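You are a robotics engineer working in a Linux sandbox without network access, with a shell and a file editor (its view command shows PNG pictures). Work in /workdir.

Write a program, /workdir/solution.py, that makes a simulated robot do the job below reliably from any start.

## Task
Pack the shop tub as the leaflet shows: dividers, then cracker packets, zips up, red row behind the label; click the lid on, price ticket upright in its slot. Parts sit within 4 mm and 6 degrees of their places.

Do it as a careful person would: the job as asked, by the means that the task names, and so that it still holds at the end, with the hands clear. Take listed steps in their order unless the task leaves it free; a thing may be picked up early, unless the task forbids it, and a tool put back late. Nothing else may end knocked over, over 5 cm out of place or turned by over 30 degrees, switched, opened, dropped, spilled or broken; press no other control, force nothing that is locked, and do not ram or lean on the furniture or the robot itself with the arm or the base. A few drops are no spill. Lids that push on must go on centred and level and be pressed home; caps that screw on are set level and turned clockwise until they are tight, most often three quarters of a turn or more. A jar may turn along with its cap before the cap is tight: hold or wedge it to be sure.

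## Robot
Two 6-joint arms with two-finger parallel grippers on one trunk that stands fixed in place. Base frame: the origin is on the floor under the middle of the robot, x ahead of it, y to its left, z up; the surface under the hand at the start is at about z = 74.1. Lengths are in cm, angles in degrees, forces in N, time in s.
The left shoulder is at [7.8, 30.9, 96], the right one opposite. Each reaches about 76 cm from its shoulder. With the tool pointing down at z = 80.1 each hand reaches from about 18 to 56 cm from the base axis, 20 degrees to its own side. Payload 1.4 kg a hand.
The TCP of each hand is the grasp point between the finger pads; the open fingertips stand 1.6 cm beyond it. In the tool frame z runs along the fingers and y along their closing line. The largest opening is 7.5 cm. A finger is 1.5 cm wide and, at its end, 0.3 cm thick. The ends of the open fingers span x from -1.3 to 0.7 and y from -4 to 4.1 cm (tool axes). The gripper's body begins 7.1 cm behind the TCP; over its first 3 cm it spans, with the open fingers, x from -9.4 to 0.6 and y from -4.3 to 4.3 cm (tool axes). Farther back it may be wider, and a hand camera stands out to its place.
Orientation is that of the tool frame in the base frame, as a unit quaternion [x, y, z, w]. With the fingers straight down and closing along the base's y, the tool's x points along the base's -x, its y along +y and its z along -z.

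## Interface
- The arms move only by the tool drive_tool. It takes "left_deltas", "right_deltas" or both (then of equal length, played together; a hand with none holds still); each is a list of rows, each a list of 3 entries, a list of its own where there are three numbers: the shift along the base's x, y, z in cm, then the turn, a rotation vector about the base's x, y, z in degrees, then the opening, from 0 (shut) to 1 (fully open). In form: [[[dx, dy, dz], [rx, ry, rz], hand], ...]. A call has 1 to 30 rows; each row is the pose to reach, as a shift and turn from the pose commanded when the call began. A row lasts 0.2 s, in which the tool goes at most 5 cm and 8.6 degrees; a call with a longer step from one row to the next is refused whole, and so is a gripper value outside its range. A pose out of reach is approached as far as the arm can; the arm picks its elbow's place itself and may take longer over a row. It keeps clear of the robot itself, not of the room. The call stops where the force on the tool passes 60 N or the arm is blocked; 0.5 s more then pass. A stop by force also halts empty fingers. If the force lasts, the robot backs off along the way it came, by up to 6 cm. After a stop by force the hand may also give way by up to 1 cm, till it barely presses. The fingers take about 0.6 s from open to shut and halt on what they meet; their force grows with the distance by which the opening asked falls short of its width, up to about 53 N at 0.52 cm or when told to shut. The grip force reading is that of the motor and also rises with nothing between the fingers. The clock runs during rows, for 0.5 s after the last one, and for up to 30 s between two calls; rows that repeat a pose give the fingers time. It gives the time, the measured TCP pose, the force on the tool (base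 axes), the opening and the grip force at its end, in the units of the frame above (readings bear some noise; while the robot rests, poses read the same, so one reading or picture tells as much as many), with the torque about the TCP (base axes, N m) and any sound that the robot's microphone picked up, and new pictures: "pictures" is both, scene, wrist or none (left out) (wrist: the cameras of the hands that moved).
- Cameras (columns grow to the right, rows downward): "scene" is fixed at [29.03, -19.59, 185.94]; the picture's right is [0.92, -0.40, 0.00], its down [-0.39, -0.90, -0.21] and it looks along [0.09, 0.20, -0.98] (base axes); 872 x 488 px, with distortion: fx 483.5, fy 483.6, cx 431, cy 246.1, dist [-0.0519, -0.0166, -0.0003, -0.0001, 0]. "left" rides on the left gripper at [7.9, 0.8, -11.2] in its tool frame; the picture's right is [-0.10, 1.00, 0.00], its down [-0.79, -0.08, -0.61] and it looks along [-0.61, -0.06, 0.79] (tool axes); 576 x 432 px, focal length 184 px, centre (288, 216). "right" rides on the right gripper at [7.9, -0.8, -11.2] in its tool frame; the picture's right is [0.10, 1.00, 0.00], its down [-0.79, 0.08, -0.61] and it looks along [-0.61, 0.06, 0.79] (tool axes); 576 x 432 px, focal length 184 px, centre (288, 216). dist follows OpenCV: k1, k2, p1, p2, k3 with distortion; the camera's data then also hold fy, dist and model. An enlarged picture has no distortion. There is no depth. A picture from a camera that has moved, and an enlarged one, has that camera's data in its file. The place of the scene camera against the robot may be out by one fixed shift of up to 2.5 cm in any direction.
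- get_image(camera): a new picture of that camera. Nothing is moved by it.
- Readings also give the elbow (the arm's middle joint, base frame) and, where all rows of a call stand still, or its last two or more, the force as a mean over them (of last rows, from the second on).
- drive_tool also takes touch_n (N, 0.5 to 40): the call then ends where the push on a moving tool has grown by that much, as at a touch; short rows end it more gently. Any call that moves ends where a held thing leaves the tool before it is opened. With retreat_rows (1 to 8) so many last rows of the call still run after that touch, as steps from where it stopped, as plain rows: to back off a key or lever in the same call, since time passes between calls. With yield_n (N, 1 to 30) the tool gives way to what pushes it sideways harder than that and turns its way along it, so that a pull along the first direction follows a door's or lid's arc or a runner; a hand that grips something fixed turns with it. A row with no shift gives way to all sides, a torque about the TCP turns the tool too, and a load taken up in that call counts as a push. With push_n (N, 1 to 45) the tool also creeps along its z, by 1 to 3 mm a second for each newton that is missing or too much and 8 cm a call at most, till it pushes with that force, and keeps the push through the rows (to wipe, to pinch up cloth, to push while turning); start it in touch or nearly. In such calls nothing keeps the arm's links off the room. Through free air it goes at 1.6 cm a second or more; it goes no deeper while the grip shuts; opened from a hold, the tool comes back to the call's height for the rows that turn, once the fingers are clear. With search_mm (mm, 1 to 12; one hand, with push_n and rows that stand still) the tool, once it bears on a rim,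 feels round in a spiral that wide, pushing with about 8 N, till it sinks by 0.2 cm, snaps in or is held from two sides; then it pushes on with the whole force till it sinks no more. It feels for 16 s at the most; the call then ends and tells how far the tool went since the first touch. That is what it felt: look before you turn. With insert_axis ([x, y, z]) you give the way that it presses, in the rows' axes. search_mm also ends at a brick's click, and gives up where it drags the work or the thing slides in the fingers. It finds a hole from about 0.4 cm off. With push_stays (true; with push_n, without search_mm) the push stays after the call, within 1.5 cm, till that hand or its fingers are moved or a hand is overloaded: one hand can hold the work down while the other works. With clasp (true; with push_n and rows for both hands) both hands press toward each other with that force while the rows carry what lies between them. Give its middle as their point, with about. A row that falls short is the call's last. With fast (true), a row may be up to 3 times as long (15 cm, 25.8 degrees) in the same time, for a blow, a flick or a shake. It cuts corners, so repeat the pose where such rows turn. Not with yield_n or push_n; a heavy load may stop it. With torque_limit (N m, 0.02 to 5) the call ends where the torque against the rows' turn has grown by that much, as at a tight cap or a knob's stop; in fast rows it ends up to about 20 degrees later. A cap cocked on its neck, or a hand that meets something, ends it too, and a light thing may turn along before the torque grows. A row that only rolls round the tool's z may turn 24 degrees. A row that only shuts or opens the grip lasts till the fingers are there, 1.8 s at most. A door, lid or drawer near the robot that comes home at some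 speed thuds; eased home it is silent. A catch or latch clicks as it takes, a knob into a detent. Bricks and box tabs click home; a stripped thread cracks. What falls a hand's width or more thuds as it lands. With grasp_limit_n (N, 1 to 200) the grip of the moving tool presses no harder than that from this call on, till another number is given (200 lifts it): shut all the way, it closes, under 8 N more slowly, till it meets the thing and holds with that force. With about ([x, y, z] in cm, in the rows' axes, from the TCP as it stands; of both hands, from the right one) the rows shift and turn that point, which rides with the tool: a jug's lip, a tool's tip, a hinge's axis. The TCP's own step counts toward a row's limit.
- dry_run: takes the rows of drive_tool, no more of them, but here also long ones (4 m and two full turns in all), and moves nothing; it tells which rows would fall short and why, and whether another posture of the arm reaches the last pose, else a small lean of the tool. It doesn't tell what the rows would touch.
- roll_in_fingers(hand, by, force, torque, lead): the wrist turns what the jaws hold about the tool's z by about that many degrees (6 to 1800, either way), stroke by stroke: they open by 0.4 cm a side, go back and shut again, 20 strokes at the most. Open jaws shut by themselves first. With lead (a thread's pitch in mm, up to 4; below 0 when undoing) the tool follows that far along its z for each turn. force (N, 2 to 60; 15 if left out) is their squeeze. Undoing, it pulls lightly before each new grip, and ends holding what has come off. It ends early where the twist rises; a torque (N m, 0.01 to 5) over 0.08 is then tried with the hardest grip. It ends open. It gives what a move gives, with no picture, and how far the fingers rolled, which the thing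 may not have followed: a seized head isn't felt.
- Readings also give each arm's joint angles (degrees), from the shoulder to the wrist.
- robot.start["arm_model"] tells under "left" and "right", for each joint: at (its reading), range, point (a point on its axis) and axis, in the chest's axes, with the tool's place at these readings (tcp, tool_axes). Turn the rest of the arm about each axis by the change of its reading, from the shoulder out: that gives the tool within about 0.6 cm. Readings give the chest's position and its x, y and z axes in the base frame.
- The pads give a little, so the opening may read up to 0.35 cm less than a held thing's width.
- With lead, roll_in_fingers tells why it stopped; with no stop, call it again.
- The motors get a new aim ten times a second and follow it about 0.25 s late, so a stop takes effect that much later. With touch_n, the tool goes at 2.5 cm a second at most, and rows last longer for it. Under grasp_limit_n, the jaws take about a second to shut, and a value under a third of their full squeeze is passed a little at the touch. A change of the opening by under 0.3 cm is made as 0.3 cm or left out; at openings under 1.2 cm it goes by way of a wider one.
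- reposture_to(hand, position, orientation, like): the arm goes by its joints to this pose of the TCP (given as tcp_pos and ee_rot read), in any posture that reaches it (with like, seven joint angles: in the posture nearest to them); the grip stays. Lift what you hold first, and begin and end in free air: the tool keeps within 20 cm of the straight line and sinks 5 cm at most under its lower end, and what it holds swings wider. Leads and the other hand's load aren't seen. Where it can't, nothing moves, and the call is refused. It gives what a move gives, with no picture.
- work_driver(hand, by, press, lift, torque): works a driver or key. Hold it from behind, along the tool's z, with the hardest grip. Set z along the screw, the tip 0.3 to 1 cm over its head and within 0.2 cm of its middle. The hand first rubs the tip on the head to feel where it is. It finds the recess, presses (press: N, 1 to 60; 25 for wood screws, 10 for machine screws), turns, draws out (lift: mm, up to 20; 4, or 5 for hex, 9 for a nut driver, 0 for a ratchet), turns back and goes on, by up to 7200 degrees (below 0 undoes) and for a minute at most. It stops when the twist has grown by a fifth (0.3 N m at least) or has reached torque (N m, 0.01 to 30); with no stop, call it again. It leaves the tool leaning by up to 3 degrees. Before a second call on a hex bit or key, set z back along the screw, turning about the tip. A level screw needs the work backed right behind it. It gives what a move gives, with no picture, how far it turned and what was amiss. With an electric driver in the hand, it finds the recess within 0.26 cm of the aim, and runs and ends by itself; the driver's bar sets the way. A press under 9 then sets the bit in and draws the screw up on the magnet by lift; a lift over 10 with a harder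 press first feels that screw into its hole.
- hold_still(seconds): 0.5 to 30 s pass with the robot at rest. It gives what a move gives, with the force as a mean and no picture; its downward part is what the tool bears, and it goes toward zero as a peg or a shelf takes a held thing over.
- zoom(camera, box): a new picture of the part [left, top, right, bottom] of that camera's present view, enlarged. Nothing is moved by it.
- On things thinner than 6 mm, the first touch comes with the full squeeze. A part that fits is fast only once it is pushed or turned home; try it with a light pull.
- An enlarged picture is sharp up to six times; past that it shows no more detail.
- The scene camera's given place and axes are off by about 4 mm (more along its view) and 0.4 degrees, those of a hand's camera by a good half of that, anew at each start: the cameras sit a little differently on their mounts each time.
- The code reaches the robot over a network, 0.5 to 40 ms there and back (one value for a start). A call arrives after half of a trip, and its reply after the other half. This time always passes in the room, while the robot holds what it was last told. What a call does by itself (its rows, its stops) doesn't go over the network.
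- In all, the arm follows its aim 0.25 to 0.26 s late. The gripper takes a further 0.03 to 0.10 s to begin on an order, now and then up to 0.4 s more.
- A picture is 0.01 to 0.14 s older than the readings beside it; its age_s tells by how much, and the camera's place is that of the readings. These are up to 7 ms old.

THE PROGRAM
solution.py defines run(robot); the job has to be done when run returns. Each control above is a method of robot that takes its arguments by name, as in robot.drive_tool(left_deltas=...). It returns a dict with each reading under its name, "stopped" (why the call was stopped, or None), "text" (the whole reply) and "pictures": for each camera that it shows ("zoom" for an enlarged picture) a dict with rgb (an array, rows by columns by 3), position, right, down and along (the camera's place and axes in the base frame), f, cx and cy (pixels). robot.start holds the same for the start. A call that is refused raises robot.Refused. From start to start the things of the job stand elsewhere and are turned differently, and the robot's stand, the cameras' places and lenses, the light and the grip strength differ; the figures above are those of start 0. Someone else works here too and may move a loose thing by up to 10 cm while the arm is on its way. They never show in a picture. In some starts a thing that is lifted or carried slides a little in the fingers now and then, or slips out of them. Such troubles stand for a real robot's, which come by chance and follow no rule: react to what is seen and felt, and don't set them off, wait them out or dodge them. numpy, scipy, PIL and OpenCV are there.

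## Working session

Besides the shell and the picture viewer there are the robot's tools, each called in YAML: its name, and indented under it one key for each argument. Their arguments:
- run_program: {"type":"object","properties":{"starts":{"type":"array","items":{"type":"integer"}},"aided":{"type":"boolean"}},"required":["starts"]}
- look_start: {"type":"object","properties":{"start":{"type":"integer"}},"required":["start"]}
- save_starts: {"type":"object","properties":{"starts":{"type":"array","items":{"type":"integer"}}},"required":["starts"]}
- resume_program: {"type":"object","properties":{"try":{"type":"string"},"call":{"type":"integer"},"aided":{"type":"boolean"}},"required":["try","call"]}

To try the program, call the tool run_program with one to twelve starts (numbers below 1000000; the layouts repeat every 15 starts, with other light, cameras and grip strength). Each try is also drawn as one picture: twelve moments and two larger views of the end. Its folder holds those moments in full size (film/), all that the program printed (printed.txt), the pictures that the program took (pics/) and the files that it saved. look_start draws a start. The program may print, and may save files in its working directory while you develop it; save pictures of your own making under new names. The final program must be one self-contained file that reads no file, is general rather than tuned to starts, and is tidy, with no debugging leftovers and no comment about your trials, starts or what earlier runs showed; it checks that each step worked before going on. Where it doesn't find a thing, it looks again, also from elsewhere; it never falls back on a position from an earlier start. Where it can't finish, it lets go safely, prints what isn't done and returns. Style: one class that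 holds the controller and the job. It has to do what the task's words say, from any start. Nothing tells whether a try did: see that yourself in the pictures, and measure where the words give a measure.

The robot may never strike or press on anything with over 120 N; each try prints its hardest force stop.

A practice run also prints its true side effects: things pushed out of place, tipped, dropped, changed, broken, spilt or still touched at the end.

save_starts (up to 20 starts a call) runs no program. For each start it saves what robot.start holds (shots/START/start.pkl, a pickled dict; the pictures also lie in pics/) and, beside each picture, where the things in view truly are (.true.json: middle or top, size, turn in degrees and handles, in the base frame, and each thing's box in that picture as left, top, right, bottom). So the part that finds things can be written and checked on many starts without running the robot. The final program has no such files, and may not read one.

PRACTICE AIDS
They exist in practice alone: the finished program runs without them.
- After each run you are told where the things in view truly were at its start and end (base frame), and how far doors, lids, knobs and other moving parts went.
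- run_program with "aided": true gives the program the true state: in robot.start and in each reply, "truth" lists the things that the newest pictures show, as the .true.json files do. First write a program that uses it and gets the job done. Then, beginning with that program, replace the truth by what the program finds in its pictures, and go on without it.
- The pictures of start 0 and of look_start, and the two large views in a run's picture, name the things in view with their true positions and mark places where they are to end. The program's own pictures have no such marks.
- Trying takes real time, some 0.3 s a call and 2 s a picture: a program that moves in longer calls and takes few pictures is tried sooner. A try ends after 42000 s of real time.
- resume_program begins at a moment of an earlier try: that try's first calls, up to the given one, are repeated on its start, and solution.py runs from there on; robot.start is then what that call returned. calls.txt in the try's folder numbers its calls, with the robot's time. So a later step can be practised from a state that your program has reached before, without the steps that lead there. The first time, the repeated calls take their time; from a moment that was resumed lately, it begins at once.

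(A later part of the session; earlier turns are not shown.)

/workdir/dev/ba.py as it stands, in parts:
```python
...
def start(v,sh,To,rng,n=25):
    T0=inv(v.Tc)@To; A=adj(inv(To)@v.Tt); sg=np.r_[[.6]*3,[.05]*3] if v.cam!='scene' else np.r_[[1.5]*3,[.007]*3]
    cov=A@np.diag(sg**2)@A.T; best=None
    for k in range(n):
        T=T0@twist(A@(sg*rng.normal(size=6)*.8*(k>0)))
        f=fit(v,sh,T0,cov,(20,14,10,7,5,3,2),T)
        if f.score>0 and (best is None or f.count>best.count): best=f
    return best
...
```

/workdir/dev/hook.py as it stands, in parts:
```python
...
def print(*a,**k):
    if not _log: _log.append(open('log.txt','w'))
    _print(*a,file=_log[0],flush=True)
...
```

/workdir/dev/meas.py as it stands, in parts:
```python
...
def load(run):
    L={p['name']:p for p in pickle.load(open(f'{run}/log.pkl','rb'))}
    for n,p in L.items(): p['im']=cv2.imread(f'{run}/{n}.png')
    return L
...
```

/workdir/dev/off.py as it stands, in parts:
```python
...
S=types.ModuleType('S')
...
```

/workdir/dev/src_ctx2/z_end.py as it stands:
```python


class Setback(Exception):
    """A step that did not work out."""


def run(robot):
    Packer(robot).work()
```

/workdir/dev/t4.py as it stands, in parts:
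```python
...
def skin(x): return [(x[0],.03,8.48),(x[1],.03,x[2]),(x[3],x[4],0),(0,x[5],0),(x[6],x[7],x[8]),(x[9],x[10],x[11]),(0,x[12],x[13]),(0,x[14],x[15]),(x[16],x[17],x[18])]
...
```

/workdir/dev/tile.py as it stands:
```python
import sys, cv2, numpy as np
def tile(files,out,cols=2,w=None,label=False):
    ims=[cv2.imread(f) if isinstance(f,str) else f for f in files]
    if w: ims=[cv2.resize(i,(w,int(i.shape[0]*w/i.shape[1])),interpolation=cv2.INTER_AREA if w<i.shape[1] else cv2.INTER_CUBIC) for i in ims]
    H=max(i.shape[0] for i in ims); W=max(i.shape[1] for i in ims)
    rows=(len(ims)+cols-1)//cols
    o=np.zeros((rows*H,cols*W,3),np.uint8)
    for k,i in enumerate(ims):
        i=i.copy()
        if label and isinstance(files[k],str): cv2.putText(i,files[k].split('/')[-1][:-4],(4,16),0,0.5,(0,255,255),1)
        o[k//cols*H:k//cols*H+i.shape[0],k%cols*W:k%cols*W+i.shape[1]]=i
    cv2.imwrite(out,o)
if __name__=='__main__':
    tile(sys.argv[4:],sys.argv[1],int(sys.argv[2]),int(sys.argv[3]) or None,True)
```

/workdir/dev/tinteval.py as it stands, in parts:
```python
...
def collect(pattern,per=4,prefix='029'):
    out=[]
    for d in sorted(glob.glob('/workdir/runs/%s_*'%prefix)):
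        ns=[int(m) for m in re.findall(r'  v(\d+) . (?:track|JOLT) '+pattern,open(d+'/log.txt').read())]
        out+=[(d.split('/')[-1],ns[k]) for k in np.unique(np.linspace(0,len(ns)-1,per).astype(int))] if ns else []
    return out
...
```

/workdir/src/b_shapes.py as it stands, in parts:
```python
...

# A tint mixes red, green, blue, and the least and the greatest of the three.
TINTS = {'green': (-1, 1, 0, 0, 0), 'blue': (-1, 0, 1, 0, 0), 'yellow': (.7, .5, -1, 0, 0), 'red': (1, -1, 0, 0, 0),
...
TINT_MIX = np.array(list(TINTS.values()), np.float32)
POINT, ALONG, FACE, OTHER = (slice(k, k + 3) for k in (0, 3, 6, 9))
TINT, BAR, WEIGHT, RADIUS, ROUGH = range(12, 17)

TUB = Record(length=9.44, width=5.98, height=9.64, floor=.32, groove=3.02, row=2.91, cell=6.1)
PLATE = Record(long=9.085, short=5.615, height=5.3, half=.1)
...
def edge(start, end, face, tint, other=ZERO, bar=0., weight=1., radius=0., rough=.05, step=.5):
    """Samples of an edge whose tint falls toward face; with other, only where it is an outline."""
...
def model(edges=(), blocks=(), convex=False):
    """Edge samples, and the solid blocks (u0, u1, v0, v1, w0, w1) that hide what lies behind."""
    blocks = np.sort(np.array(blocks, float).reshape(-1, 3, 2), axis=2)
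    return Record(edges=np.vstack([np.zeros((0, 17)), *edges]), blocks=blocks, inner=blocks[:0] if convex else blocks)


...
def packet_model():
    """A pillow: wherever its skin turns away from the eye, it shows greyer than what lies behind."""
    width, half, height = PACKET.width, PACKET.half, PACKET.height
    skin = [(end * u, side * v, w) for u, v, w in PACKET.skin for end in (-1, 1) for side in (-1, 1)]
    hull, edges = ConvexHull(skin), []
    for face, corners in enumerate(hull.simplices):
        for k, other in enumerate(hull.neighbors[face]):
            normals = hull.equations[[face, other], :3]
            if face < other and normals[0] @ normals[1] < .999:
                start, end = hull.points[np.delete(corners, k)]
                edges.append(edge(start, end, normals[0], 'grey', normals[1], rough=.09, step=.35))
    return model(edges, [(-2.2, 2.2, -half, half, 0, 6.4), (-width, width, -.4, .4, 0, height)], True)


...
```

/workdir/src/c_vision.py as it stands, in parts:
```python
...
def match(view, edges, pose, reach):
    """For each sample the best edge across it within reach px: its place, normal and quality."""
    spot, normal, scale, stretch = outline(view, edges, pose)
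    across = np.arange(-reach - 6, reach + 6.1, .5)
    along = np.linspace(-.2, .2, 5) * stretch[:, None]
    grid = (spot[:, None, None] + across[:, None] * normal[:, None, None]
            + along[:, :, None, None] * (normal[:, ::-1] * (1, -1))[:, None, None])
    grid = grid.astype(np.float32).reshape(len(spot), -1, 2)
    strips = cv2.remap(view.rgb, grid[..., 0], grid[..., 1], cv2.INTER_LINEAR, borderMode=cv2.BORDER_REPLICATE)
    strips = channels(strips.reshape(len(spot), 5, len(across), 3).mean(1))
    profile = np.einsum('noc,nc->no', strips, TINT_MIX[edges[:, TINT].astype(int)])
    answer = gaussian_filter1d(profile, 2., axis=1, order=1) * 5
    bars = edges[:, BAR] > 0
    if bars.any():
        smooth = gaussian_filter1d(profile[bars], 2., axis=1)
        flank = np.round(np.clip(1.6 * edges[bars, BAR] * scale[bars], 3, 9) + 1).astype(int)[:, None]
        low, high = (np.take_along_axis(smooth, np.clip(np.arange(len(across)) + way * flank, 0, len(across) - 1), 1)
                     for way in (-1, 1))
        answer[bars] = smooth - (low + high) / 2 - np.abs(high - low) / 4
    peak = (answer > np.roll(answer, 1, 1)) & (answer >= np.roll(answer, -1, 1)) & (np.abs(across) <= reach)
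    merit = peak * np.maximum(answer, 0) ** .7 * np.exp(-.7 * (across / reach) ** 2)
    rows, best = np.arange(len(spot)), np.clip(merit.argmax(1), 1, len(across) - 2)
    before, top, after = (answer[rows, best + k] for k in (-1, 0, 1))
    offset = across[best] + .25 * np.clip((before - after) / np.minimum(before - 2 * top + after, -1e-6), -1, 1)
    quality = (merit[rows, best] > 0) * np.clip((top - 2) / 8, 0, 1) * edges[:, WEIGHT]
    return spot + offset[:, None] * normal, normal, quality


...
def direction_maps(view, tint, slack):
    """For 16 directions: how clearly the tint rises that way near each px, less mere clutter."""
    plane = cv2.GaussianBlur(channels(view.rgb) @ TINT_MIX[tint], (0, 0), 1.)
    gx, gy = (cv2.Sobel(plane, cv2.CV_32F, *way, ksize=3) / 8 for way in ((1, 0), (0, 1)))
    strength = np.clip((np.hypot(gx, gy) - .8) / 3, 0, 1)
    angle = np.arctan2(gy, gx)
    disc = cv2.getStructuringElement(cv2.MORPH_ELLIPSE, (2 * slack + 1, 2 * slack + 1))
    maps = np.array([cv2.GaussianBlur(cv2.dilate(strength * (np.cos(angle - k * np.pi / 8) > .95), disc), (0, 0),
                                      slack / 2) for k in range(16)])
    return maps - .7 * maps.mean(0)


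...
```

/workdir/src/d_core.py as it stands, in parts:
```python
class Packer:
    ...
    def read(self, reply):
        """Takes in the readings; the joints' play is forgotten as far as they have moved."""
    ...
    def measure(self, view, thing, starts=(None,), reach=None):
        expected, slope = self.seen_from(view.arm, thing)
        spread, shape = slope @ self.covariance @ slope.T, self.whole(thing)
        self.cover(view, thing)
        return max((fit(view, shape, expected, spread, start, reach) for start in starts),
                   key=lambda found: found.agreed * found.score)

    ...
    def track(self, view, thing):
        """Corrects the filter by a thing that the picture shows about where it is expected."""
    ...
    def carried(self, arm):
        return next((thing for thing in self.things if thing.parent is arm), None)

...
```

```bash
cd /workdir && sed -n 331,700p src/e_job.py; cat src/z_end.py; cat dev/hook.py dev/e1.py
```

```text
    def take(self, part, hover):
        """Takes a part by its top, in a way that lets the arm bring it to hover in the tub's frame."""
        arm, stand = part.arm, part.parent or part

        def choose():
            for _, grasp, held in self.grasps(part, self.pose(part)):
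                if self.facing(part, shift(.7) @ self.pose(self.tub) @ hover, held) is not None:
                    part.grasp = held
                    return inverse(self.pose(stand)) @ self.pose(part) @ grasp
            return None

        self.park(self.other(arm))
        grasp = self.approach(arm, stand, choose, 5., part.opening)
        part.source = self.pose(part)
        if self.descend(arm, self.pose(stand) @ grasp) < .45:
            self.set_grip(arm, 0, grasp_limit_n=part.squeeze)
            if arm.width > EMPTY:
                part.settled = False
                self.assume(part, arm, inverse(part.grasp), np.zeros(6))
                self.loosen(part, sigmas((.25, .05, .25), (.7, 2., .7)), part.grasp[:3, 3])
                self.lift(arm, 3, 7)
                return True
            self.set_grip(arm, part.opening)
        self.lift(arm, 3, 6)
        return False

    def miss(self, part, goal):
        """How far a part is from goal in the tub's frame: at its foot, or at its middle once it is let go."""
        middle = shift(z=part.hull[2, 1] / 2 * (part.parent is self.tub))
        return np.abs(untwist(inverse(self.pose(self.tub) @ goal @ middle) @ self.pose(part) @ middle))

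    def inspect(self, part):
        """Looks at a part and the tub with both cameras; tells whether either showed the part."""
        seen = False
        for eye in (self.other(part.arm), part.arm):
            view = self.photograph(eye, self.extent(self.tub, part), 1.)
            self.track(view, self.tub)
            if part.arm is self.left or self.height(self.pose(part)) > TUB.height - 1:
                seen |= self.track(view, part)
        return seen

    def bring(self, part, goal, **options):
        return self.glide(part.arm, self.pose(self.tub) @ goal @ inverse(self.in_hand(part)), **options)

    def carry(self, part, place, rise):
        """Takes a part and carries it to rise above its place; returns the place as the part faces."""
        arm, tub = part.arm, self.tub
        for _ in range(6):
            if part.parent is not arm and not self.take(part, shift(z=rise) @ place):
                continue
            before = self.pose(tub)
            half = self.facing(part, before @ shift(z=rise) @ place, inverse(self.in_hand(part)))
            if half is not None:
                self.travel(arm, before @ shift(z=rise) @ place @ half @ inverse(self.in_hand(part)))
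            self.locate(self.other(arm), tub, part)
            if half is not None and np.linalg.norm((self.pose(tub) - before)[:2, 3]) < 1.5:
                return place @ half
            self.fetch_tub()
        raise Setback('the %s could not be taken' % part.name)

    def lower(self, part, place, stages, slack):
        """Lowers a held part, setting it straight at each (rise, tolerance); tells whether it got to its place."""
        for rise, tolerance in stages:
            for _ in range(4):
                self.bring(part, shift(z=rise) @ place, touch_n=8)
                self.inspect(part)
                miss = self.miss(part, shift(z=rise) @ place)
                if (miss < tolerance).all() or miss[2] > .7:
                    break
            if part.arm.width < EMPTY:
                raise Slipped('the %s is not in the hand' % part.name)
            if miss[2] > .7:
                return False
        self.bring(part, place, touch_n=8, pace=.4)
        return (self.miss(part, place) < slack).all()

    def let_go(self, part, place):
        arm = part.arm
        self.relax(arm)
        self.set_grip(arm, part.release)
        self.assume(part, self.tub, place, sigmas((.15, .1, .3), (1.5, 2, 1)))
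        self.lift(arm, 5, 8)

    def insert(self, part, place, stages, slack, fasten=lambda: True):
        """Sets a part into its place in the tub's frame; where it is stopped, it tries a little aside."""
        rise = stages[0][0]
        for aside in ((0, 0), (0, 0), (.15, 0), (-.15, 0), (0, .15), (0, -.15)):
            goal = self.carry(part, place, rise)
            if self.lower(part, goal @ shift(*aside), stages, slack) and fasten():
                self.let_go(part, goal)
                self.inspect(part)
                if (self.miss(part, goal) < slack).all():
                    return
            else:
                self.relax(part.arm)
                self.bring(part, shift(z=rise) @ goal)
        raise Setback('the %s does not go into its place' % part.name)

    # ------------------------------------------------------------ the job

    def set_divider(self, plate, place):
        stages = [(TUB.height + .5, sigmas((.12, .2, .4), (2, 1.2, 1.5))),
                  (PLATE.height + .7, sigmas((.1, .1, .4), (2, 1, 1.))), (.6, sigmas((.3, .25, .4), (3, 2, 2)))]
        self.insert(plate, place, stages, sigmas((.35, .35, .3), (5, 2.5, 3)))

    def set_packet(self, row, place):
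        waiting = [packet for packet in self.packets if packet.name.startswith(row) and packet.parent is not self.tub]
        packet = min(waiting, key=lambda packet: (packet.parent is self.tray, packet.home[1][1, 3]))
        if packet.parent is self.tray and self.least_roll(packet, shift(.5) @ self.pose(packet)) > packet.rolls:
            self.bring_tray()
        stages = [(TUB.height + .5, sigmas((.17, .2, .5), (2, 2, 3))), (.8, sigmas((.4, .4, .5), (3, 3, 4)))]
        self.insert(packet, place, stages, sigmas((.4, .4, .4), (5, 5, 6)))

    def click(self):
        """Presses the lid harder and harder until it is heard to snap on."""
        for force in (15, 25, 35, 45, 45):
            if 'snap' not in self.heard:
                self.press(self.left, force, 12)
        return 'snap' in self.heard

    def close_lid(self):
        lid, tub = self.lid, self.tub
        if lid.parent is None:
            self.park(self.right)
            self.discover(self.left, lid, self.pose(lid)[:2, 3], (12, 12), heading(self.pose(lid)) + SWING)
            self.bring_lid()
        self.heard = ''
        stages = [(2.5, sigmas((.2, .2, .5), (1.5, 1.5, 1.5))), (.9, sigmas((.1, .1, .25), (.8, .6, .5)))]
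        self.insert(lid, shift(z=LID.seat), stages, sigmas((.7, .7, .4), (5, 5, 3)), self.click)
        self.things = [thing for thing in self.things if thing is not lid]
        tub.shape, tub.hull[2, 1] = placed(lid.shape, shift(z=LID.seat)), LID.seat + LID.top
        self.loosen(tub, sigmas((.2, .2, .12), (.1, .1, .5)))

    def set_ticket(self):
        depth = LID.top - LID.floor
        stages = [(depth + 1.2, sigmas((.2, .2, .4), (2, 1.5, 1.5))), (depth + .4, sigmas((.07, .1, .2), (2, 1, .8))),
                  (.4, sigmas((.3, .25, .4), (3, 3, 3)))]
        self.insert(self.ticket, shift(z=LID.seat + LID.floor), stages, sigmas((.35, .35, .35), (5, 4, 4)))

    def put_back(self, stand, move):
        for _ in range(3):
            if stand.origin is None or self.near(stand, stand.origin, 2, 15):
                return
            move(stand.origin)
        raise Setback('the %s is not back in its place' % stand.name)

    def steps(self):
        floor = shift(z=TUB.floor)
        yield 'finding the things', self.survey
        yield 'fetching the tub', self.fetch_tub
        for plate, u in zip(self.shorts, (TUB.groove, -TUB.groove)):
            yield 'short divider', partial(self.set_divider, plate, floor @ shift(u) @ turn(W, 90))
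        for plate, v in zip(self.longs, (TUB.row, 0, -TUB.row)):
            yield 'long divider', partial(self.set_divider, plate, floor @ shift(0, v))
        for row, colour in enumerate(COLOURS):
            for u in (TUB.cell, 0, -TUB.cell):
                yield colour + ' packet', partial(self.set_packet, colour, floor @ shift(u, (row - 1.5) * TUB.row))
        yield 'tray back in its place', partial(self.put_back, self.tray, self.slide_tray)
        yield 'lid', self.close_lid
        yield 'ticket', self.set_ticket
        yield 'rack back in its place', partial(self.put_back, self.rack, self.drag_rack)
        for arm in self.arms:
            yield arm.name + ' hand clear', partial(self.park, arm)

    def attempt(self, step):
        """Does a step, afresh after a setback; returns the last setback if it never worked."""
        for _ in range(3):
            try:
                return step()
            except (Setback, self.robot.Refused) as trouble:
                setback = trouble
        return setback

    def give_up(self):
        """Sets down what the hands hold where it was taken, and takes them clear."""
        for arm in self.arms:
            part = self.carried(arm)
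            with suppress(Setback, self.robot.Refused):
                self.lift(arm, 5, 10)
                if part is not None:
                    target = part.source @ inverse(self.in_hand(part))
                    self.travel(arm, self.above(arm, target, 6))
                    self.descend(arm, target, 6)
                    self.set_grip(arm, part.opening)
                    self.things = [thing for thing in self.things if thing is not part]
                    self.lift(arm, 3, 8)
                self.park(arm)

    def work(self):
        steps = list(self.steps())
        for count, (_, step) in enumerate(steps):
            setback = self.attempt(step)
            if setback is not None:
                self.give_up()
                print('Stopped: %s. Not done: %s.' % (setback, ', '.join(name for name, _ in steps[count:])))
                return
        print('The tub is packed, its lid is on and the ticket stands in its slot.')


class Setback(Exception):
    """A step that did not work out."""


class OutOfReach(Setback):
    """A thing stands where the hand cannot take it."""


class Slipped(Setback):
    """A thing has left the fingers."""


def run(robot):
    Packer(robot).work()


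# ================================================================ dev hooks
import pickle, time, traceback, os
np.set_printoptions(precision=2, suppress=True, linewidth=200)
def xyz(T): return np.r_[T[:3,3],heading(T)].round(2)
def six(T):
    e=untwist(T); return np.r_[e[:3],e[3:]/DEG].round(2)
def draw(im,view,shape,pose):
    e=visible(view,shape,pose)
    if not len(e): return
    x,n,sc,_=outline(view,e,pose); y,_,q=match(view,e,pose,3)
    for a,b,m,qq,w,s in zip(x,y,n,q,e[:,WEIGHT],sc):
        t=np.array([-m[1],m[0]])*2; c=(0,255,0) if qq>.3*w and np.linalg.norm(a-b)<max(1.2,.05*s) else (0,0,255)
        cv2.line(im,tuple(((a-t)*16).astype(int)),tuple(((a+t)*16).astype(int)),c,1,cv2.LINE_AA,4)
_print=print; _log=[]
def print(*a,**k):
    if not _log: _log.append(open('log.txt','w'))
    _print(*a,file=_log[0],flush=True)
def say(*a): print(*a); _print(*a)
def reshape(s):
    M={'tub':tub_model,'rack':rack_model,'tray':tray_model,'lid':lid_model,'ticket':ticket_model,'short divider':short_model,'long divider':long_model}; C={}
    for t in s.things:
        k=t.name if t.name in M else 'p'
        if k=='tub' and t.hull[2,1]>10: t.shape=placed(lid_model(),shift(z=LID.seat)); continue
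        if k not in C: C[k]=M.get(k,packet_model)()
        t.shape=C[k]
class Dev(Packer):
    n=0; verbose=True
    def state(s):
        return {k:v for k,v in s.__dict__.items() if k not in('robot',)}
    def photograph(s,arm,*a,**k):
        v=Packer.photograph(s,arm,*a,**k); s.n+=1; v.n=s.n
        v.im=v.rgb[:,:,::-1].astype(np.uint8); cv2.imwrite('v%03d.png'%s.n,v.im); v.im=np.clip(255*(v.im/255)**.75,0,255).astype(np.uint8)
        st=s.state(); st['covariance']=st['covariance'].astype(np.float64)
        import gzip; pickle.dump((st,arm.name,v.focal,v.centre),gzip.open('v%03d.pkl'%s.n,'wb',1))
        return v
    def measure(s,view,thing,*a,**k):
        f=Packer.measure(s,view,thing,*a,**k); s._f=f; s._all=getattr(s,'_all',[])[-3:]+[f]; return f
    def track(s,view,thing):
        e0=inverse(s.eye(view.arm))@s.pose(thing); s._all=[]; ok=Packer.track(s,view,thing); A=s._all
        f=s._f if ok else A[0]; s.note(view,thing,f,ok,e0,'JOLT' if ok and f is not A[0] else 'track'); s._all=[]; return ok
    def note(s,view,thing,f,ok,e0,what):
        s.cover(view,thing); draw(view.im,view,s.whole(thing),f.pose); cv2.imwrite('o%03d.jpg'%view.n,view.im)
        f.view=None; s._f=None
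        print('  v%03d %s %s %s %s sc %.2f n %.0f sur %.1f d'%(view.n,view.arm.name[0],what,thing.name,'ok' if ok else 'FAIL',f.score,f.agreed,f.surprise),six(inverse(e0)@f.pose),'f %.0f'%view.focal)
    def update(s,arm,thing,found):
        Packer.update(s,arm,thing,found); s._f=found
    def candidate(s,view,thing,*a,**k):
        t=time.time(); f,p=Packer.candidate(s,view,thing,*a,**k); s.note(view,thing,f,True,f.pose,'cand %.1fs %s'%(time.time()-t,xyz(p))); return f,p
    def read(s,reply):
        Packer.read(s,reply); s.now=reply['time_s']
    def drive(s,arm,path,grip=None,**o):
        goal=forward(arm.chain,path[-1])@arm.rest; r=Packer.drive(s,arm,path,grip,**o)
        if s.verbose: print('t%.1f %s'%(s.now,arm.name[0]),s.pose(arm)[:3,3].round(2),'err',np.r_[arm.reading[:3,3]-goal[:3,3],turn_vector(arm.reading[:3,:3]@goal[:3,:3].T)/DEG].round(2),'w',arm.width,'F',arm.force,{k:v for k,v in o.items() if k!='insert_axis'} or '',(r or '')[:75],s.heard)
        return r
    def debug(s,*a): print(*a)
    def miss(s,part,goal):
        m=Packer.miss(s,part,goal); print('   miss',six(inverse(s.pose(s.tub)@goal)@s.pose(part)),'own',s.mean[part.slots]/sigmas(1,1)); return m
    def attempt(s,step):
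        def logged():
            try: return step()
            except Exception as e: print(traceback.format_exc()); say('SETBACK step',s.step,repr(e)); raise
        return Packer.attempt(s,logged)
    def report(s):
        sd=np.sqrt(np.diag(s.covariance))
        print('level',s.mean[s.level],sd[s.level],'scale %.4f %.4f'%(s.mean[s.scale[0]],sd[s.scale[0]]))
        for a in s.arms:
            print(a.name,'off',s.mean[a.offset],sd[a.offset],'base',s.mean[a.base],'seat',s.mean[a.seat]/sigmas(1,1),sd[a.seat]/sigmas(1,1))
        for t in (s.tub,s.rack,s.tray,s.lid): print(t.name,xyz(s.pose(t)))
    def save(s,name):
        pickle.dump(s.state(),open(name+'.pkl','wb')); print('SAVED',name,'t',s.now,'call',s.robot.calls)
    @classmethod
    def load(cls,robot,path):
        s=cls.__new__(cls); s.__dict__.update(pickle.load(open(path,'rb'))); s.robot=robot; reshape(s); s.read(robot.start); return s
class Counting:
    def __init__(s,robot): s.r=robot; s.start=robot.start; s.Refused=robot.Refused; s.calls=0
    def __getattr__(s,k):
        def f(**o): s.calls+=1; return getattr(s.r,k)(**o)
        return f
def resume(robot,run,name):
    import re
    s=Dev.load(robot,'/workdir/runs/%s/%s.pkl'%(run,name))
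    m=re.search(r'SAVED %s t \S+ call (\d+)'%name,open('/workdir/runs/%s/log.txt'%run).read()); robot.calls=int(m.group(1)) if m else 0
    return s
def play(s,first=0,last=99):
    for i,(name,step) in enumerate(s.steps()):
        if first<=i<=last:
            print('=== STEP',i,name); s.step=i
            if s.attempt(step) is not None: s.save('fail'); say('GAVE UP at',i,name); break
            s.save('s%02d'%i)
    s.report(); say('done t %.0f pics %d'%(s.now,s.n))
def run(robot):
    t=time.time(); robot=Counting(robot)
    try: experiment(robot)
    except Exception: print(traceback.format_exc()); say(traceback.format_exc()[-300:])
    say('real %.0f s'%(time.time()-t))
class Stop(Exception): pass
class D2(Dev):
    def attempt(s,step):
        def wrapped():
            try: return step()
            except Slipped as e:
                print(traceback.format_exc()); say('SLIP at step',s.step,'t',s.now,repr(e)); s.save('slip')
                for c in ('scene','left','right'): s.robot.get_image(camera=c)
                raise Stop()
        return Dev.attempt(s,wrapped)
def experiment(robot):
    try: play(D2(robot))
    except Stop: pass
```

```bash
cd /workdir && cat dev/off.py dev/pkeval.py dev/tinteval.py dev/stats.py dev/zoomfit.py; cat dev/e2.py; ls runs | tail -22; nproc; df -h . | tail -1
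```

```text
"""offline helpers: import solution (dev build) and load saved views"""
import sys,gzip,pickle,numpy as np,cv2,os
sys.path.insert(0,'/workdir'); sys.path.insert(0,'/workdir/dev')
import types
S=types.ModuleType('S')
import glob
src=''.join(open(f).read() for f in sorted(glob.glob('/workdir/src/*.py')))+open('/workdir/dev/hook.py').read()
exec(compile(src,'solution','exec'),S.__dict__)
S.print=print
globals().update({k:v for k,v in S.__dict__.items() if not k.startswith('__') and k!='print'})
from tile import tile
def load(run,n):
    st,name,f,c=pickle.load(gzip.open('/workdir/runs/%s/v%03d.pkl'%(run,n)))
    s=Packer.__new__(Packer); s.__dict__.update(st)
    S.reshape(s)
    rgb=cv2.imread('/workdir/runs/%s/v%03d.png'%(run,n))[:,:,::-1].astype(np.float32).copy()
    return s,Record(arm=getattr(s,name),rgb=rgb,focal=f,centre=c,covers=[])
def canvas(v,g=.75): return np.clip(255*(v.rgb[:,:,::-1]/255)**g,0,255).astype(np.uint8).copy()
from pkfit import *
skin=np.array([[2.76, 0.03, 8.38], [2.63, 0.03, -0.16], [2.08, 0.41, -0.05], [0.0, 0.48, -0.04], [2.17, 0.72, 1.15], [2.06, 0.84, 4.49], [0.0, 0.96, 1.37], [0.0, 1.0, 5.12], [1.63, 0.99, 3.4]])
lever=np.eye(6); lever[:3,3:]=np.cross((0,0,9.48),np.eye(3)).T
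def ev(M,sig,name):
    C0=lever*sig**2@lever.T; R=[]
    for run,i,it in D:
        x=np.zeros(6); C=C0.copy(); sc=[]
        for d in it[1:]:
            f=fit(d['view'],M,d['P']@twist(x),C); x=untwist(inverse(d['P'])@f.pose); C=np.linalg.inv(np.linalg.inv(C)+f.information); sc.append(f.score)
        sg=-1 if it[0]['flip'] else 1
        R.append([x[0]*sg,x[2],x[4]/DEG*sg,*sc[:2],(i-7)%3])
    R=np.array(R); print(name,'mean',R.mean(0)[:5],'sd',R.std(0)[:5],'max',np.abs(R).max(0)[:3],'min sc',R[:,3:5].min(0),'left col',R[R[:,5]==2].mean(0)[:3])
for sig in (sigmas((.55,.07,.55),(1.2,6,1.2)),sigmas((.3,.05,.3),(.6,2,.6))):
    ev(packet_model(),sig,'old'); ev(build(skin)[0],sig,'new'); ev(build(skin,False)[0],sig,'nofin')
from off import *
import re
def collect(pattern,per=4,prefix='029'):
    out=[]
    for d in sorted(glob.glob('/workdir/runs/%s_*'%prefix)):
        ns=[int(m) for m in re.findall(r'  v(\d+) . (?:track|JOLT) '+pattern,open(d+'/log.txt').read())]
        out+=[(d.split('/')[-1],ns[k]) for k in np.unique(np.linspace(0,len(ns)-1,per).astype(int))] if ns else []
    return out
if __name__=='__main__':
    items=[]
    for run,n in collect('long divider',8):
        s,v=load(run,n); part=s.carried(s.left)
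        if part is None: continue
        s.track(v,s.tub); items.append((run,s,v,part))
    base=S.channels; mix0=S.TINT_MIX.copy(); Y=list(TINTS).index('yellow')
    def variant(name,fn):
        S.channels=lambda rgb: np.concatenate([base(rgb),fn(rgb)[...,None]],-1)
        S.TINT_MIX=np.c_[mix0,np.zeros(len(mix0))].astype(np.float32); S.TINT_MIX[Y]=0; S.TINT_MIX[Y,-1]=1
        R={}
        for run,s,v,part in items: R.setdefault(run[-2:],[]).append(s.measure(v,part).score)
        print('%-10s'%name,' '.join('%s:%.2f/%.2f'%(k,np.mean(x),np.min(x)) for k,x in R.items()))
    lin=lambda c:.7*c[...,0]+.5*c[...,1]-c[...,2]
    variant('linear',lin)
    variant('log',lambda c:60*np.log((c[...,0]+c[...,1]+30)/(2*c[...,2]+30)))
    variant('sat',lambda c:200*((c[...,0]+c[...,1])/2-c[...,2])/((c[...,0]+c[...,1])/2+25))
    variant('lin.6',lambda c:.3*c[...,0]+.3*c[...,1]-c[...,2])
    variant('lin.4',lambda c:1.3*(.2*c[...,0]+.2*c[...,1]-c[...,2]))
import re,sys,glob,numpy as np
for d in sorted(glob.glob('/workdir/runs/%s_*'%sys.argv[1])):
    txt=open(d+'/log.txt').read(); out=[]
    for blk in txt.split('=== STEP ')[1:]:
        i=int(blk.split()[0]); own=[np.array(m.split(),float) for m in re.findall(r'own \[(.*?)\]',blk)]
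        if len(own)<2: continue
        own=np.array(own[:-1]); k=np.abs(own[:,[0,2,4]]).argmax(0); big=own[k,[0,2,4]]
        stops=re.findall(r"err \[\s*\S+\s+\S+\s+(\S+).*'touch_n': 8\} stopped",blk); stops=[s for s in stops if float(s)>.6]
        if abs(big[0])>.45 or abs(big[1])>.5 or abs(big[2])>2.5 or stops: out.append('%d:u%.1f w%.1f p%.0f%s'%(i,*big,' STOP'+','.join(stops[:5]) if stops else ''))
    print(d.split('_')[-1],' | '.join(out))
from off import *
def crop(run,n,pick=None,k=3,pad=25,after=True):
    s,v=load(run,n); part=s.carried(s.right) or s.carried(s.left) if pick is None else pick(s)
    if after: s.track(v,s.tub); s.track(v,part)
    P=inverse(s.eye(v.arm))@s.pose(part); s.cover(v,part); e=visible(v,part.shape,P); x,nn,sc,_=outline(v,e,P)
    im=canvas(v); lo=np.maximum(x.min(0)-pad,0).astype(int); hi=(x.max(0)+pad).astype(int); im=im[lo[1]:hi[1],lo[0]:hi[0]]
    k=640/max(im.shape[:2]); im=cv2.resize(im,None,fx=k,fy=k,interpolation=cv2.INTER_CUBIC)
    for a in (x-lo+.5)*k-.5: cv2.circle(im,tuple((a*16).astype(int)),20,(0,255,0),-1,cv2.LINE_AA,4)
    im=np.pad(im,((0,640-im.shape[0]),(0,4),(0,0))); cv2.putText(im,str(n),(2,14),0,.5,(0,255,255),1); return im
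if __name__=='__main__':
    cv2.imwrite('/workdir/dev/t.png',np.hstack([crop(sys.argv[1],abs(int(n)),after=int(n)>0) for n in sys.argv[2:]]))
def experiment(robot):
    s=resume(robot,'029_start18','s19'); arm,lid=s.left,s.lid
    s.park(s.right); s.discover(arm, lid, s.pose(lid)[:2, 3], (12, 12), heading(s.pose(lid)) + SWING)
    def drag(spot,dist,force,g=0.,t0=0,yaw=-90,pitch=15):
        inward=-turn(W, s.bearing(arm, s.pose(lid)[:3, 3]))[:3, 0]; way=inward*dist
        def choose():
            pose = s.pose(lid); point = apply(pose, spot)
            for tilt in range(t0, 69, 2):
                lean = turn(W, s.bearing(arm, point)) @ turn(V, -tilt) @ tool(yaw, pitch)
                up=lean[:3,1]*np.sign(lean[2,1]+1e-6)
                hand = shift(*(point - 1.6 * lean[:3, 2]-up*g/2)) @ lean
                if s.reaches(arm, shift(z=1.5) @ hand, shift(z=-.6) @ hand, shift(*way) @ hand):
                    s.tilt=tilt; return inverse(pose) @ hand
        try: grasp = s.approach(arm, lid, choose, 4., g)
        except OutOfReach: say('out of reach',spot); return
        p0=xyz(s.pose(lid))
        s.descend(arm, shift(z=-.5) @ s.pose(lid) @ grasp, 5)
        start = s.pose(arm); s.press(arm,force); z=s.pose(arm)[2,3]-(s.pose(lid)@grasp)[2,3]; F0=arm.force
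        s.photograph(arm,apply(s.pose(arm),[(0,0,1.6)]),3.)
        s.glide(arm, shift(*way) @ s.pose(arm), pace=.4, wait=1, push_n=force, insert_axis=[0, 0, -1]); F=arm.force; d=(s.pose(arm)-start)[:3,3]
        n=s.n; s.assume_standing(lid, s.pose(lid), 1.2, 7.); s.relax(arm); s.lift(arm, 2, 7); s.locate(arm, lid)
        say('v',n,'g',g,'tilt',s.tilt,'z %.2f'%z,F,'hand',d,'lid',xyz(s.pose(lid))-p0)
    drag((0,1.5,2.4),3,1.5,t0=66); drag((0,1.5,2.4),3,1.5,t0=62); drag((0,1.5,2.4),3,1.5,t0=58); drag((0,1.5,2.4),3,1.5,t0=54); drag((0,-4,.9),3,4,t0=20);  drag((0,1.5,2.),9,1.5); drag((0,-4,.9),3,4)
024_start4
025_start4
026_start4
027_start4
028_start4
029_start15
029_start16
029_start17
029_start18
029_start21
029_start22
029_start23
029_start24
029_start25
029_start26
029_start28
029_start29
031_start25
032_start18
033_start18
034_start18
035_start18
2
/dev/vda        252G  5.4G   76G   7% /
```

```bash
cd /workdir && sed -n 1,40p dev/pkfit.py; python3 dev/stats.py 029
```

```text
from off import *
import scipy.sparse as sp, scipy.sparse.linalg as spl
D=pickle.load(open('/workdir/dev/pk.pkl','rb'))
for _,_,it in D:
    for d in it: d['view']=Record(**d); d['view'].rgb=d['rgb'].astype(np.float32)
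SG=[(e,s,1) for e in (-1,1) for s in (-1,1)]
def build(skin,fin=True):
    pts=np.array([np.multiply(p,g) for p in skin for g in SG]); hull=ConvexHull(pts); E=[];B=[]
    for face,corners in enumerate(hull.simplices):
        for k,other in enumerate(hull.neighbors[face]):
            nn=hull.equations[[face,other],:3]; a,b=np.delete(corners,k)
            if face<other and nn[0]@nn[1]<.999 and (pts[a,2]>7)==(pts[b,2]>7):
                e=edge(pts[a],pts[b],nn[0],'grey',nn[1],rough=.09,step=.35); t=(np.arange(len(e))+.5)/len(e)
                J=np.zeros((len(e),3,len(skin)*3))
                for idx,w in ((a,1-t),(b,t)):
                    for c in range(3): J[:,c,idx//4*3+c]+=w*SG[idx%4][c]
                E.append(e);B.append(J)
    if fin:
        for end in (-1,1):
            for side in (-1,1):
                e=edge((end*skin[0][0],0,7.2),(end*skin[0][0],0,8.3),end*U,'grey',side*V,rough=.09,step=.3); J=np.zeros((len(e),3,len(skin)*3)); J[:,0,0]=end; E.append(e);B.append(J)
    E=np.vstack(E); return Record(edges=np.c_[E,np.arange(len(E))],blocks=np.zeros((0,3,2)),inner=np.zeros((0,3,2))),np.vstack(B)
if __name__=='__main__':
    skin=np.array([(2.7,.03,8.48),(2.6,.03,0),(2.62,.03,5.5),(2.16,.31,0),(0,.46,0),(2.08,.72,1.03),(2.13,.76,4.23),(0,.96,1.37),(0,.97,5.03),(1.69,.92,3.4),(2.,.6,5.5)]); s0=skin.copy()
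    lever=np.eye(6); lever[:3,3:]=np.cross((0,0,9.48),np.eye(3)).T
    C=lever*sigmas((.2,.05,.2),(.6,.5,.5))**2@lever.T; Lp=np.linalg.cholesky(np.linalg.inv(C)).T
    X=np.zeros((len(D),6)); Y=np.zeros((len(D),3)); ns=skin.size
    for reach in (9,7,5,4,3,3,2,2):
        M,B=build(skin); H=np.zeros((ns+9*len(D),)*2); g=np.zeros(len(H)); res=[]
        for i,(_,_,it) in enumerate(D):
            sl=np.r_[np.arange(ns),ns+9*i+np.arange(9)]
            for d in it[1:]:
                v=d['view']; left=d['cam']=='l'; P=d['P']@twist(X[i]+np.r_[Y[i]*left,0,0,0]); e=visible(v,M,P)
                spots,nrm,q=match(v,e,P,reach); miss,slope,sc=linearise(v,e,P,spots,nrm)
                w=q/(1+(miss/max(reach/3,1))**2)**2/(.06*sc)**2/3
                J=np.c_[np.einsum('nc,nck->nk',slope[:,:3],B[e[:,-1].astype(int)]),slope,slope[:,:3]*left]
                H[np.ix_(sl,sl)]+=J.T@(J*w[:,None]); g[sl]+=J.T@(w*miss); res.append((np.abs(miss/sc)<.05)*q)
            a=ns+9*i; H[a:a+6,a:a+6]+=Lp.T@Lp; g[a:a+6]-=Lp.T@Lp@X[i]; H[a+6:a+9,a+6:a+9]+=np.eye(3)/.08**2; g[a+6:a+9]-=Y[i]/.08**2
        pr=np.full(skin.shape,1/.15**2); pr[:3,1]=1e6; pr[2,2]=1e6; pr[skin[:,0]==0,0]=1e9; pr=pr.ravel()
        H[np.arange(ns),np.arange(ns)]+=pr; g[:ns]-=pr*(skin-s0).ravel()
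start15 12:u-0.4 w0.0 p2 STOP4.3 | 15:u-0.9 w-0.2 p7 STOP1.63,4.19
start16 9:u0.2 w-0.3 p-1 STOP4.23 | 15:u-0.1 w-0.2 p1 STOP4.42
start17 20:u-0.1 w-0.2 p0 STOP0.63,0.64
start18 
start21 11:u0.9 w-0.1 p-5 STOP1.43 | 15:u0.8 w-0.2 p-6 STOP4.46 | 18:u1.7 w0.4 p-12 STOP3.84 | 21:u0.3 w-0.0 p1 STOP0.71
start22 4:u0.2 w-0.1 p1 STOP3.29
start23 9:u1.4 w0.5 p-10 STOP4.46,4.31,4.38,1.66 | 10:u-0.5 w0.0 p2 STOP4.53 | 12:u0.6 w-0.1 p-4 STOP4.44,1.65
start24 
start25 9:u0.9 w0.1 p-8 STOP4.08,4.01,3.99,3.96,4.06 | 12:u-0.3 w0.1 p1 STOP1.66 | 18:u-0.5 w-0.2 p1 | 20:u0.8 w-0.0 p-0
start26 9:u0.5 w-0.3 p-3 STOP4.15 | 14:u-0.6 w-0.6 p3 | 20:u0.3 w-0.4 p3
start28 4:u0.3 w-0.1 p2 STOP3.3
start29 9:u0.1 w-0.5 p-0 STOP3.78,3.61,3.52
```

```bash
cd /workdir && cp -r src dev/src_ctx5 && python3 - <<'E'
import re
p='src/b_shapes.py'; s=open(p).read()
a=s.index("# A tint mixes"); b=s.index("POINT, ALONG")
s=s[:a]+'''# A tint mixes red, green, blue, and the least and the greatest of the three. Yellow has two mixes,
# as it may lie before a darker ground or before a paler yellow.
TINTS = {'green': [(-1, 1, 0, 0, 0)], 'blue': [(-1, 0, 1, 0, 0)], 'red': [(1, -1, 0, 0, 0)],
         'yellow': [(.7, .5, -1, 0, 0), (.3, .3, -1, 0, 0)], 'pale': [(-.2, .2, 1, 0, 0)],
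         'bright': [(.33, .34, .33, 0, 0)], 'pink': [(.7, -1.3, .6, 0, 0)], 'grey': [(0, 0, 0, 1.3, -1)]}
TINT_MIX = np.array([(mixes[0], mixes[-1]) for mixes in TINTS.values()], np.float32)
'''+s[b:]
s=s.replace("row=2.91, cell=6.1)","row=2.91, cell=6.17)")
a=s.index("                skin=["); b=s.index("TRAY = ")
s=s[:a]+'''                skin=[(2.76, .03, 8.38), (2.63, .03, -.16), (2.08, .41, -.05), (0, .48, -.04), (2.17, .72, 1.15),
                      (2.06, .84, 4.49), (0, .96, 1.37), (0, 1., 5.12), (1.63, .99, 3.4)])
'''+s[b:]
a=s.index("    for face, corners in enumerate(hull"); b=s.index("    return model(edges, [(-2.2")
s=s[:a]+'''    for face, corners in enumerate(hull.simplices):
        for k, other in enumerate(hull.neighbors[face]):
            normals, (start, end) = hull.equations[[face, other], :3], hull.points[np.delete(corners, k)]
            if face < other and normals[0] @ normals[1] < .999 and (start[2] > 7) == (end[2] > 7):
                edges.append(edge(start, end, normals[0], 'grey', normals[1], rough=.09, step=.35))
    edges += [edge((u, 0, 7.2), (u, 0, 8.3), np.sign(u) * U, 'grey', np.sign(v) * V, rough=.09, step=.3)
              for u, v, _ in skin[:4]]
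'''+s[b:]
open(p,'w').write(s)
p='src/c_vision.py'; s=open(p).read()
s=s.replace('''    profile = np.einsum('noc,nc->no', strips, TINT_MIX[edges[:, TINT].astype(int)])
    answer = gaussian_filter1d(profile, 2., axis=1, order=1) * 5
''','''    profiles = np.einsum('noc,nmc->mno', strips, TINT_MIX[edges[:, TINT].astype(int)])
    answer = gaussian_filter1d(profiles, 2., order=1).max(0) * 5
''').replace("gaussian_filter1d(profile[bars], 2., axis=1)","gaussian_filter1d(profiles[0, bars], 2.)").replace("@ TINT_MIX[tint], (0","@ TINT_MIX[tint, 0], (0")
open(p,'w').write(s)
E
cat > dev/t1.py <<'E'
from tinteval import *
mix0=S.TINT_MIX.copy(); Y=list(TINTS).index('yellow')
for pat,get,per in (('long divider',lambda s:s.carried(s.left),8),('rack',lambda s:s.rack,8),('tub',lambda s:s.tub,14)):
    items=[]
    for run,n in collect(pat,per):
        s,v=load(run,n); part=get(s)
        if part is None: continue
        if pat=='long divider': s.track(v,s.tub)
        items.append((run,s,v,part))
    for name,m in (('old',(.7,.5,-1,0,0)),('new',(.3,.3,-1,0,0)),('new2',(.4,.4,-1.5,0,0))):
        S.TINT_MIX[Y,1]=m; R={}
        for run,s,v,part in items: R.setdefault(run[-2:],[]).append(s.measure(v,part).score)
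        print('%-5s %-5s'%(pat[:4],name),' '.join('%s:%.2f/%.2f'%(k,np.mean(x),np.min(x)) for k,x in R.items()))
E
cd dev && time python3 t1.py
```

```text
long  old   15:0.74/0.60 16:0.82/0.69 17:0.84/0.72 18:0.83/0.77 21:0.79/0.71 22:0.55/0.50 23:0.79/0.69 24:0.60/0.40 25:0.77/0.50 26:0.81/0.68 28:0.63/0.56 29:0.82/0.66
long  new   15:0.85/0.73 16:0.88/0.81 17:0.87/0.76 18:0.89/0.83 21:0.85/0.72 22:0.73/0.51 23:0.88/0.83 24:0.84/0.58 25:0.84/0.57 26:0.88/0.77 28:0.80/0.76 29:0.86/0.77
long  new2  15:0.88/0.74 16:0.89/0.83 17:0.89/0.77 18:0.89/0.82 21:0.86/0.72 22:0.73/0.48 23:0.89/0.84 24:0.87/0.71 25:0.84/0.59 26:0.88/0.76 28:0.83/0.79 29:0.88/0.76
rack  old   15:0.84/0.74 16:0.77/0.60 17:0.84/0.57 18:0.78/0.65 21:0.68/0.11 22:0.51/0.38 23:0.78/0.67 24:0.81/0.74 25:0.80/0.66 26:0.81/0.68 28:0.79/0.67 29:0.76/0.56
rack  new   15:0.89/0.80 16:0.81/0.60 17:0.86/0.57 18:0.86/0.70 21:0.69/0.13 22:0.65/0.49 23:0.84/0.69 24:0.91/0.87 25:0.86/0.78 26:0.88/0.79 28:0.86/0.77 29:0.80/0.56
rack  new2  15:0.89/0.81 16:0.82/0.60 17:0.86/0.57 18:0.88/0.76 21:0.70/0.14 22:0.67/0.51 23:0.84/0.70 24:0.92/0.88 25:0.88/0.82 26:0.89/0.79 28:0.88/0.83 29:0.81/0.56
tub   old   15:0.93/0.84 16:0.71/0.00 17:0.92/0.85 18:0.90/0.72 21:0.90/0.72 22:0.90/0.76 23:0.81/0.05 24:0.87/0.71 25:0.80/0.06 26:0.84/0.00 28:0.90/0.75 29:0.85/0.57
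tub   new   15:0.93/0.84 16:0.71/0.00 17:0.92/0.85 18:0.90/0.72 21:0.90/0.72 22:0.90/0.76 23:0.81/0.05 24:0.87/0.71 25:0.80/0.06 26:0.84/0.00 28:0.90/0.75 29:0.85/0.57
tub   new2  15:0.93/0.84 16:0.71/0.00 17:0.92/0.85 18:0.90/0.72 21:0.90/0.72 22:0.90/0.76 23:0.81/0.05 24:0.87/0.71 25:0.80/0.06 26:0.84/0.00 28:0.90/0.75 29:0.85/0.57
real	1m10.634s
user	1m11.070s
sys	0m0.724s
```

```bash
cd /workdir && sed -i 's/(.3, .3, -1, 0, 0)\]/(.4, .4, -1.5, 0, 0)]/' src/b_shapes.py && awk '/=== STEP 9 /,/=== STEP 10 /' runs/029_start25/log.txt | cut -c1-170 | sed -n 1,60p
```

```text
=== STEP 9 red packet
t372.6 r [ 60.32 -20.71  90.11] err [-0.   -0.01  0.4  -0.13 -0.33 -0.15] w 2.35 F [-1.9  0.3 -0.3]   
  v118 r JOLT tray ok sc 0.82 n 203 sur 9.8 d [-0.79  1.12 -0.11  0.23  0.16  0.87] f 324
t374.9 r [ 61.23 -19.98  86.47] err [ 0.01  0.03 -0.11  0.04 -0.18  0.16] w 2.35 F [-3.2  0.5 -0.2]   
  v119 r JOLT tray ok sc 0.84 n 145 sur 4.0 d [-0.44  0.69 -0.12  0.1   0.02  0.4 ] f 308
Traceback (most recent call last):
  File "solution.py", line 1439, in logged
    try: return step()
                ~~~~^^
  File "solution.py", line 1479, in wrapped
    try: return step()
                ~~~~^^
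  File "solution.py", line 1276, in set_packet
    self.insert(packet, place, stages, sigmas((.4, .4, .4), (5, 5, 6)))
    ~~~~~~~~~~~^^^^^^^^^^^^^^^^^^^^^^^^^^^^^^^^^^^^^^^^^^^^^^^^^^^^^^^^
  File "solution.py", line 1252, in insert
    goal = self.carry(part, place, rise)
  File "solution.py", line 1213, in carry
    if part.parent is not arm and not self.take(part, shift(z=rise) @ place):
                                      ~~~~~~~~~^^^^^^^^^^^^^^^^^^^^^^^^^^^^^
  File "solution.py", line 1177, in take
    grasp = self.approach(arm, stand, choose, 5., part.opening)
  File "solution.py", line 993, in approach
    raise OutOfReach('the %s is out of reach' % stand.name)
<run_path>.OutOfReach: the tray is out of reach

SETBACK step 9 OutOfReach('the tray is out of reach')
t380.9 r [ 45.62 -34.52  86.4 ] err [-0.09  0.05 -0.15  0.32  0.48  0.  ] w 1.96 F [ 1.7  0.2 -0.5]   
  v120 r JOLT tray ok sc 0.47 n 111 sur 14.2 d [-0.18 -1.81 -0.15 -0.43 -0.06 -1.24] f 491
t382.7 r [ 43.91 -34.15  86.54] err [ 0.06  0.02 -0.01 -0.21 -0.19  0.16] w 1.96 F [ 0.5  0.  -0.2]   
  v121 r track tray ok sc 0.70 n 180 sur 1.1 d [-0.04 -0.2  -0.08 -0.18 -0.02  0.2 ] f 491
t384.5 r [ 43.84 -34.18  80.5 ] err [ 0.03 -0.03  0.19 -0.04 -0.09 -0.08] w 1.96 F [ 1.6 -0.6  0. ]   
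t386.0 r [ 43.91 -34.12  77.76] err [-0.02  0.06 -0.09 -0.11  0.08  0.03] w 1.96 F [-1.4 -0.3  0.2] {'touch_n': 12}  
t388.1 r [ 43.89 -34.1   77.79] err [-0.02  0.01  0.02  0.06  0.21  0.28] w 0.44 F [-1.4 -0.4  0.9] {'grasp_limit_n': 30}  
t389.8 r [ 41.61 -34.62  77.75] err [-0.02 -0.03 -0.07  0.29 -0.03 -1.39] w 0.44 F [-0.3  1.6  0.6]   
t390.9 r [ 41.51 -34.6   77.71] err [-0.11  0.02 -0.04 -0.11 -0.17  0.63] w 1.83 F [-0.4 -0.3 -0.2]   
t392.7 r [ 41.6  -34.61  86.7 ] err [ 0.1  -0.01  0.   -0.1  -0.13  0.31] w 1.83 F [ 0.   0.5 -1.6]   
  v122 r JOLT tray ok sc 0.84 n 226 sur 1.5 d [ 1.38  0.12 -0.08 -0.19  0.05 -0.82] f 510
t398.8 r [ 58.1  -20.92  89.73] err [ 0.11  0.    0.12 -0.08  0.01 -0.06] w 2.42 F [-1.  -0.4  0. ]   
  v123 r JOLT tray ok sc 0.57 n 123 sur 13.2 d [-0.08  1.72 -0.07  0.46  0.08  1.66] f 316
t400.9 r [ 59.24 -20.75  89.55] err [-0.06 -0.06 -0.17 -0.28  0.71 -0.35] w 2.42 F [2.7 0.6 0.5]   
  v124 r JOLT tray ok sc 0.87 n 194 sur 3.4 d [-0.83 -0.18  0.02 -0.09  0.07 -0.65] f 316
t402.2 r [ 59.1  -20.04  87.39] err [ 0.01 -0.01  0.19  0.18 -0.3   0.57] w 2.42 F [-3.4 -2.3 -0.5]   
t403.7 r [ 59.09 -20.11  84.56] err [-0.02 -0.05 -0.14  0.26  0.3  -0.54] w 2.42 F [-2.4  0.1  0.1] {'touch_n': 12}  
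t405.6 r [ 59.12 -20.1   84.56] err [ 0.03  0.01  0.01 -0.09 -0.27  0.11] w 0.07 F [ 1.3 -0.7  1.7] {'grasp_limit_n': 12}  
t407.2 r [ 59.17 -20.09  91.49] err [ 0.05 -0.   -0.08  0.08  0.29 -0.04] w 0.07 F [ 1.6 -0.1  0.6]   
t411.4 r [31.45  5.53 94.58] err [-0.16  0.04 -0.02 -0.05 -0.09  0.15] w 0.07 F [ 1.2  1.3 -0.3]   
  v125 l track tub ok sc 0.88 n 165 sur 0.1 d [ 0. -0.  0. -0.  0.  0.] f 577
  v125 l JOLT red packet ok sc 0.81 n 56 sur 0.8 d [-0.63 -0.17 -0.23 -0.74  2.76 -0.23] f 577
t412.8 r [31.74  5.38 94.94] err [ 0.1   0.06  0.11  0.21  0.   -0.03] w 0.07 F [-0.6 -1.1  0.3] {'touch_n': 8}  
  v126 l track tub ok sc 0.86 n 162 sur 0.1 d [ 0. -0.  0.  0.  0. -0.] f 603
  v126 l track red packet ok sc 0.85 n 58 sur 0.3 d [-0.02  0.04  0.08  0.04 -0.11 -0.07] f 603
  v127 r track tub ok sc 0.84 n 87 sur 1.6 d [-0.09  0.04  0.17  0.17  0.16 -0.01] f 324
  v127 r track red packet ok sc 0.74 n 38 sur 0.1 d [ 0.02  0.03 -0.02  0.06  0.03 -0.01] f 324
   miss [-0.09  0.2   0.15  0.1   0.15 -0.14] own [-0.66 -0.07 -0.03 -0.49  2.83 -0.3 ]
t417.2 r [31.5   5.36 89.6 ] err [-0.05  0.09  4.08  0.24  0.12 -0.01] w 0.07 F [ 0.  -0.5 -0.3] {'touch_n': 8} stopped in row 3 (right hand): the force on the tool chang
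  v128 l track tub ok sc 0.91 n 158 sur 1.9 d [ 0.07 -0.02  0.04  0.   -0.07 -0.04] f 632
  v129 r track tub ok sc 0.84 n 78 sur 1.2 d [ 0.04  0.14  0.09  0.16  0.03 -0.11] f 260
   miss [-0.17 -0.23  4.2  -0.22  0.23  0.07] own [-0.65 -0.07 -0.02 -0.49  2.81 -0.31]
t419.2 r [31.74  5.21 94.63] err [ 0.1  -0.04 -0.12 -0.25 -0.07 -0.06] w 0.07 F [-0.3  0.4 -1.2]   
```

```bash
cd /workdir && python3 dev/tile.py dev/t.png 2 640 runs/029_start25/o126.jpg runs/029_start25/o128.jpg runs/029_start25/o129.jpg runs/029_start25/o123.jpg
```

```text
(no output)
```

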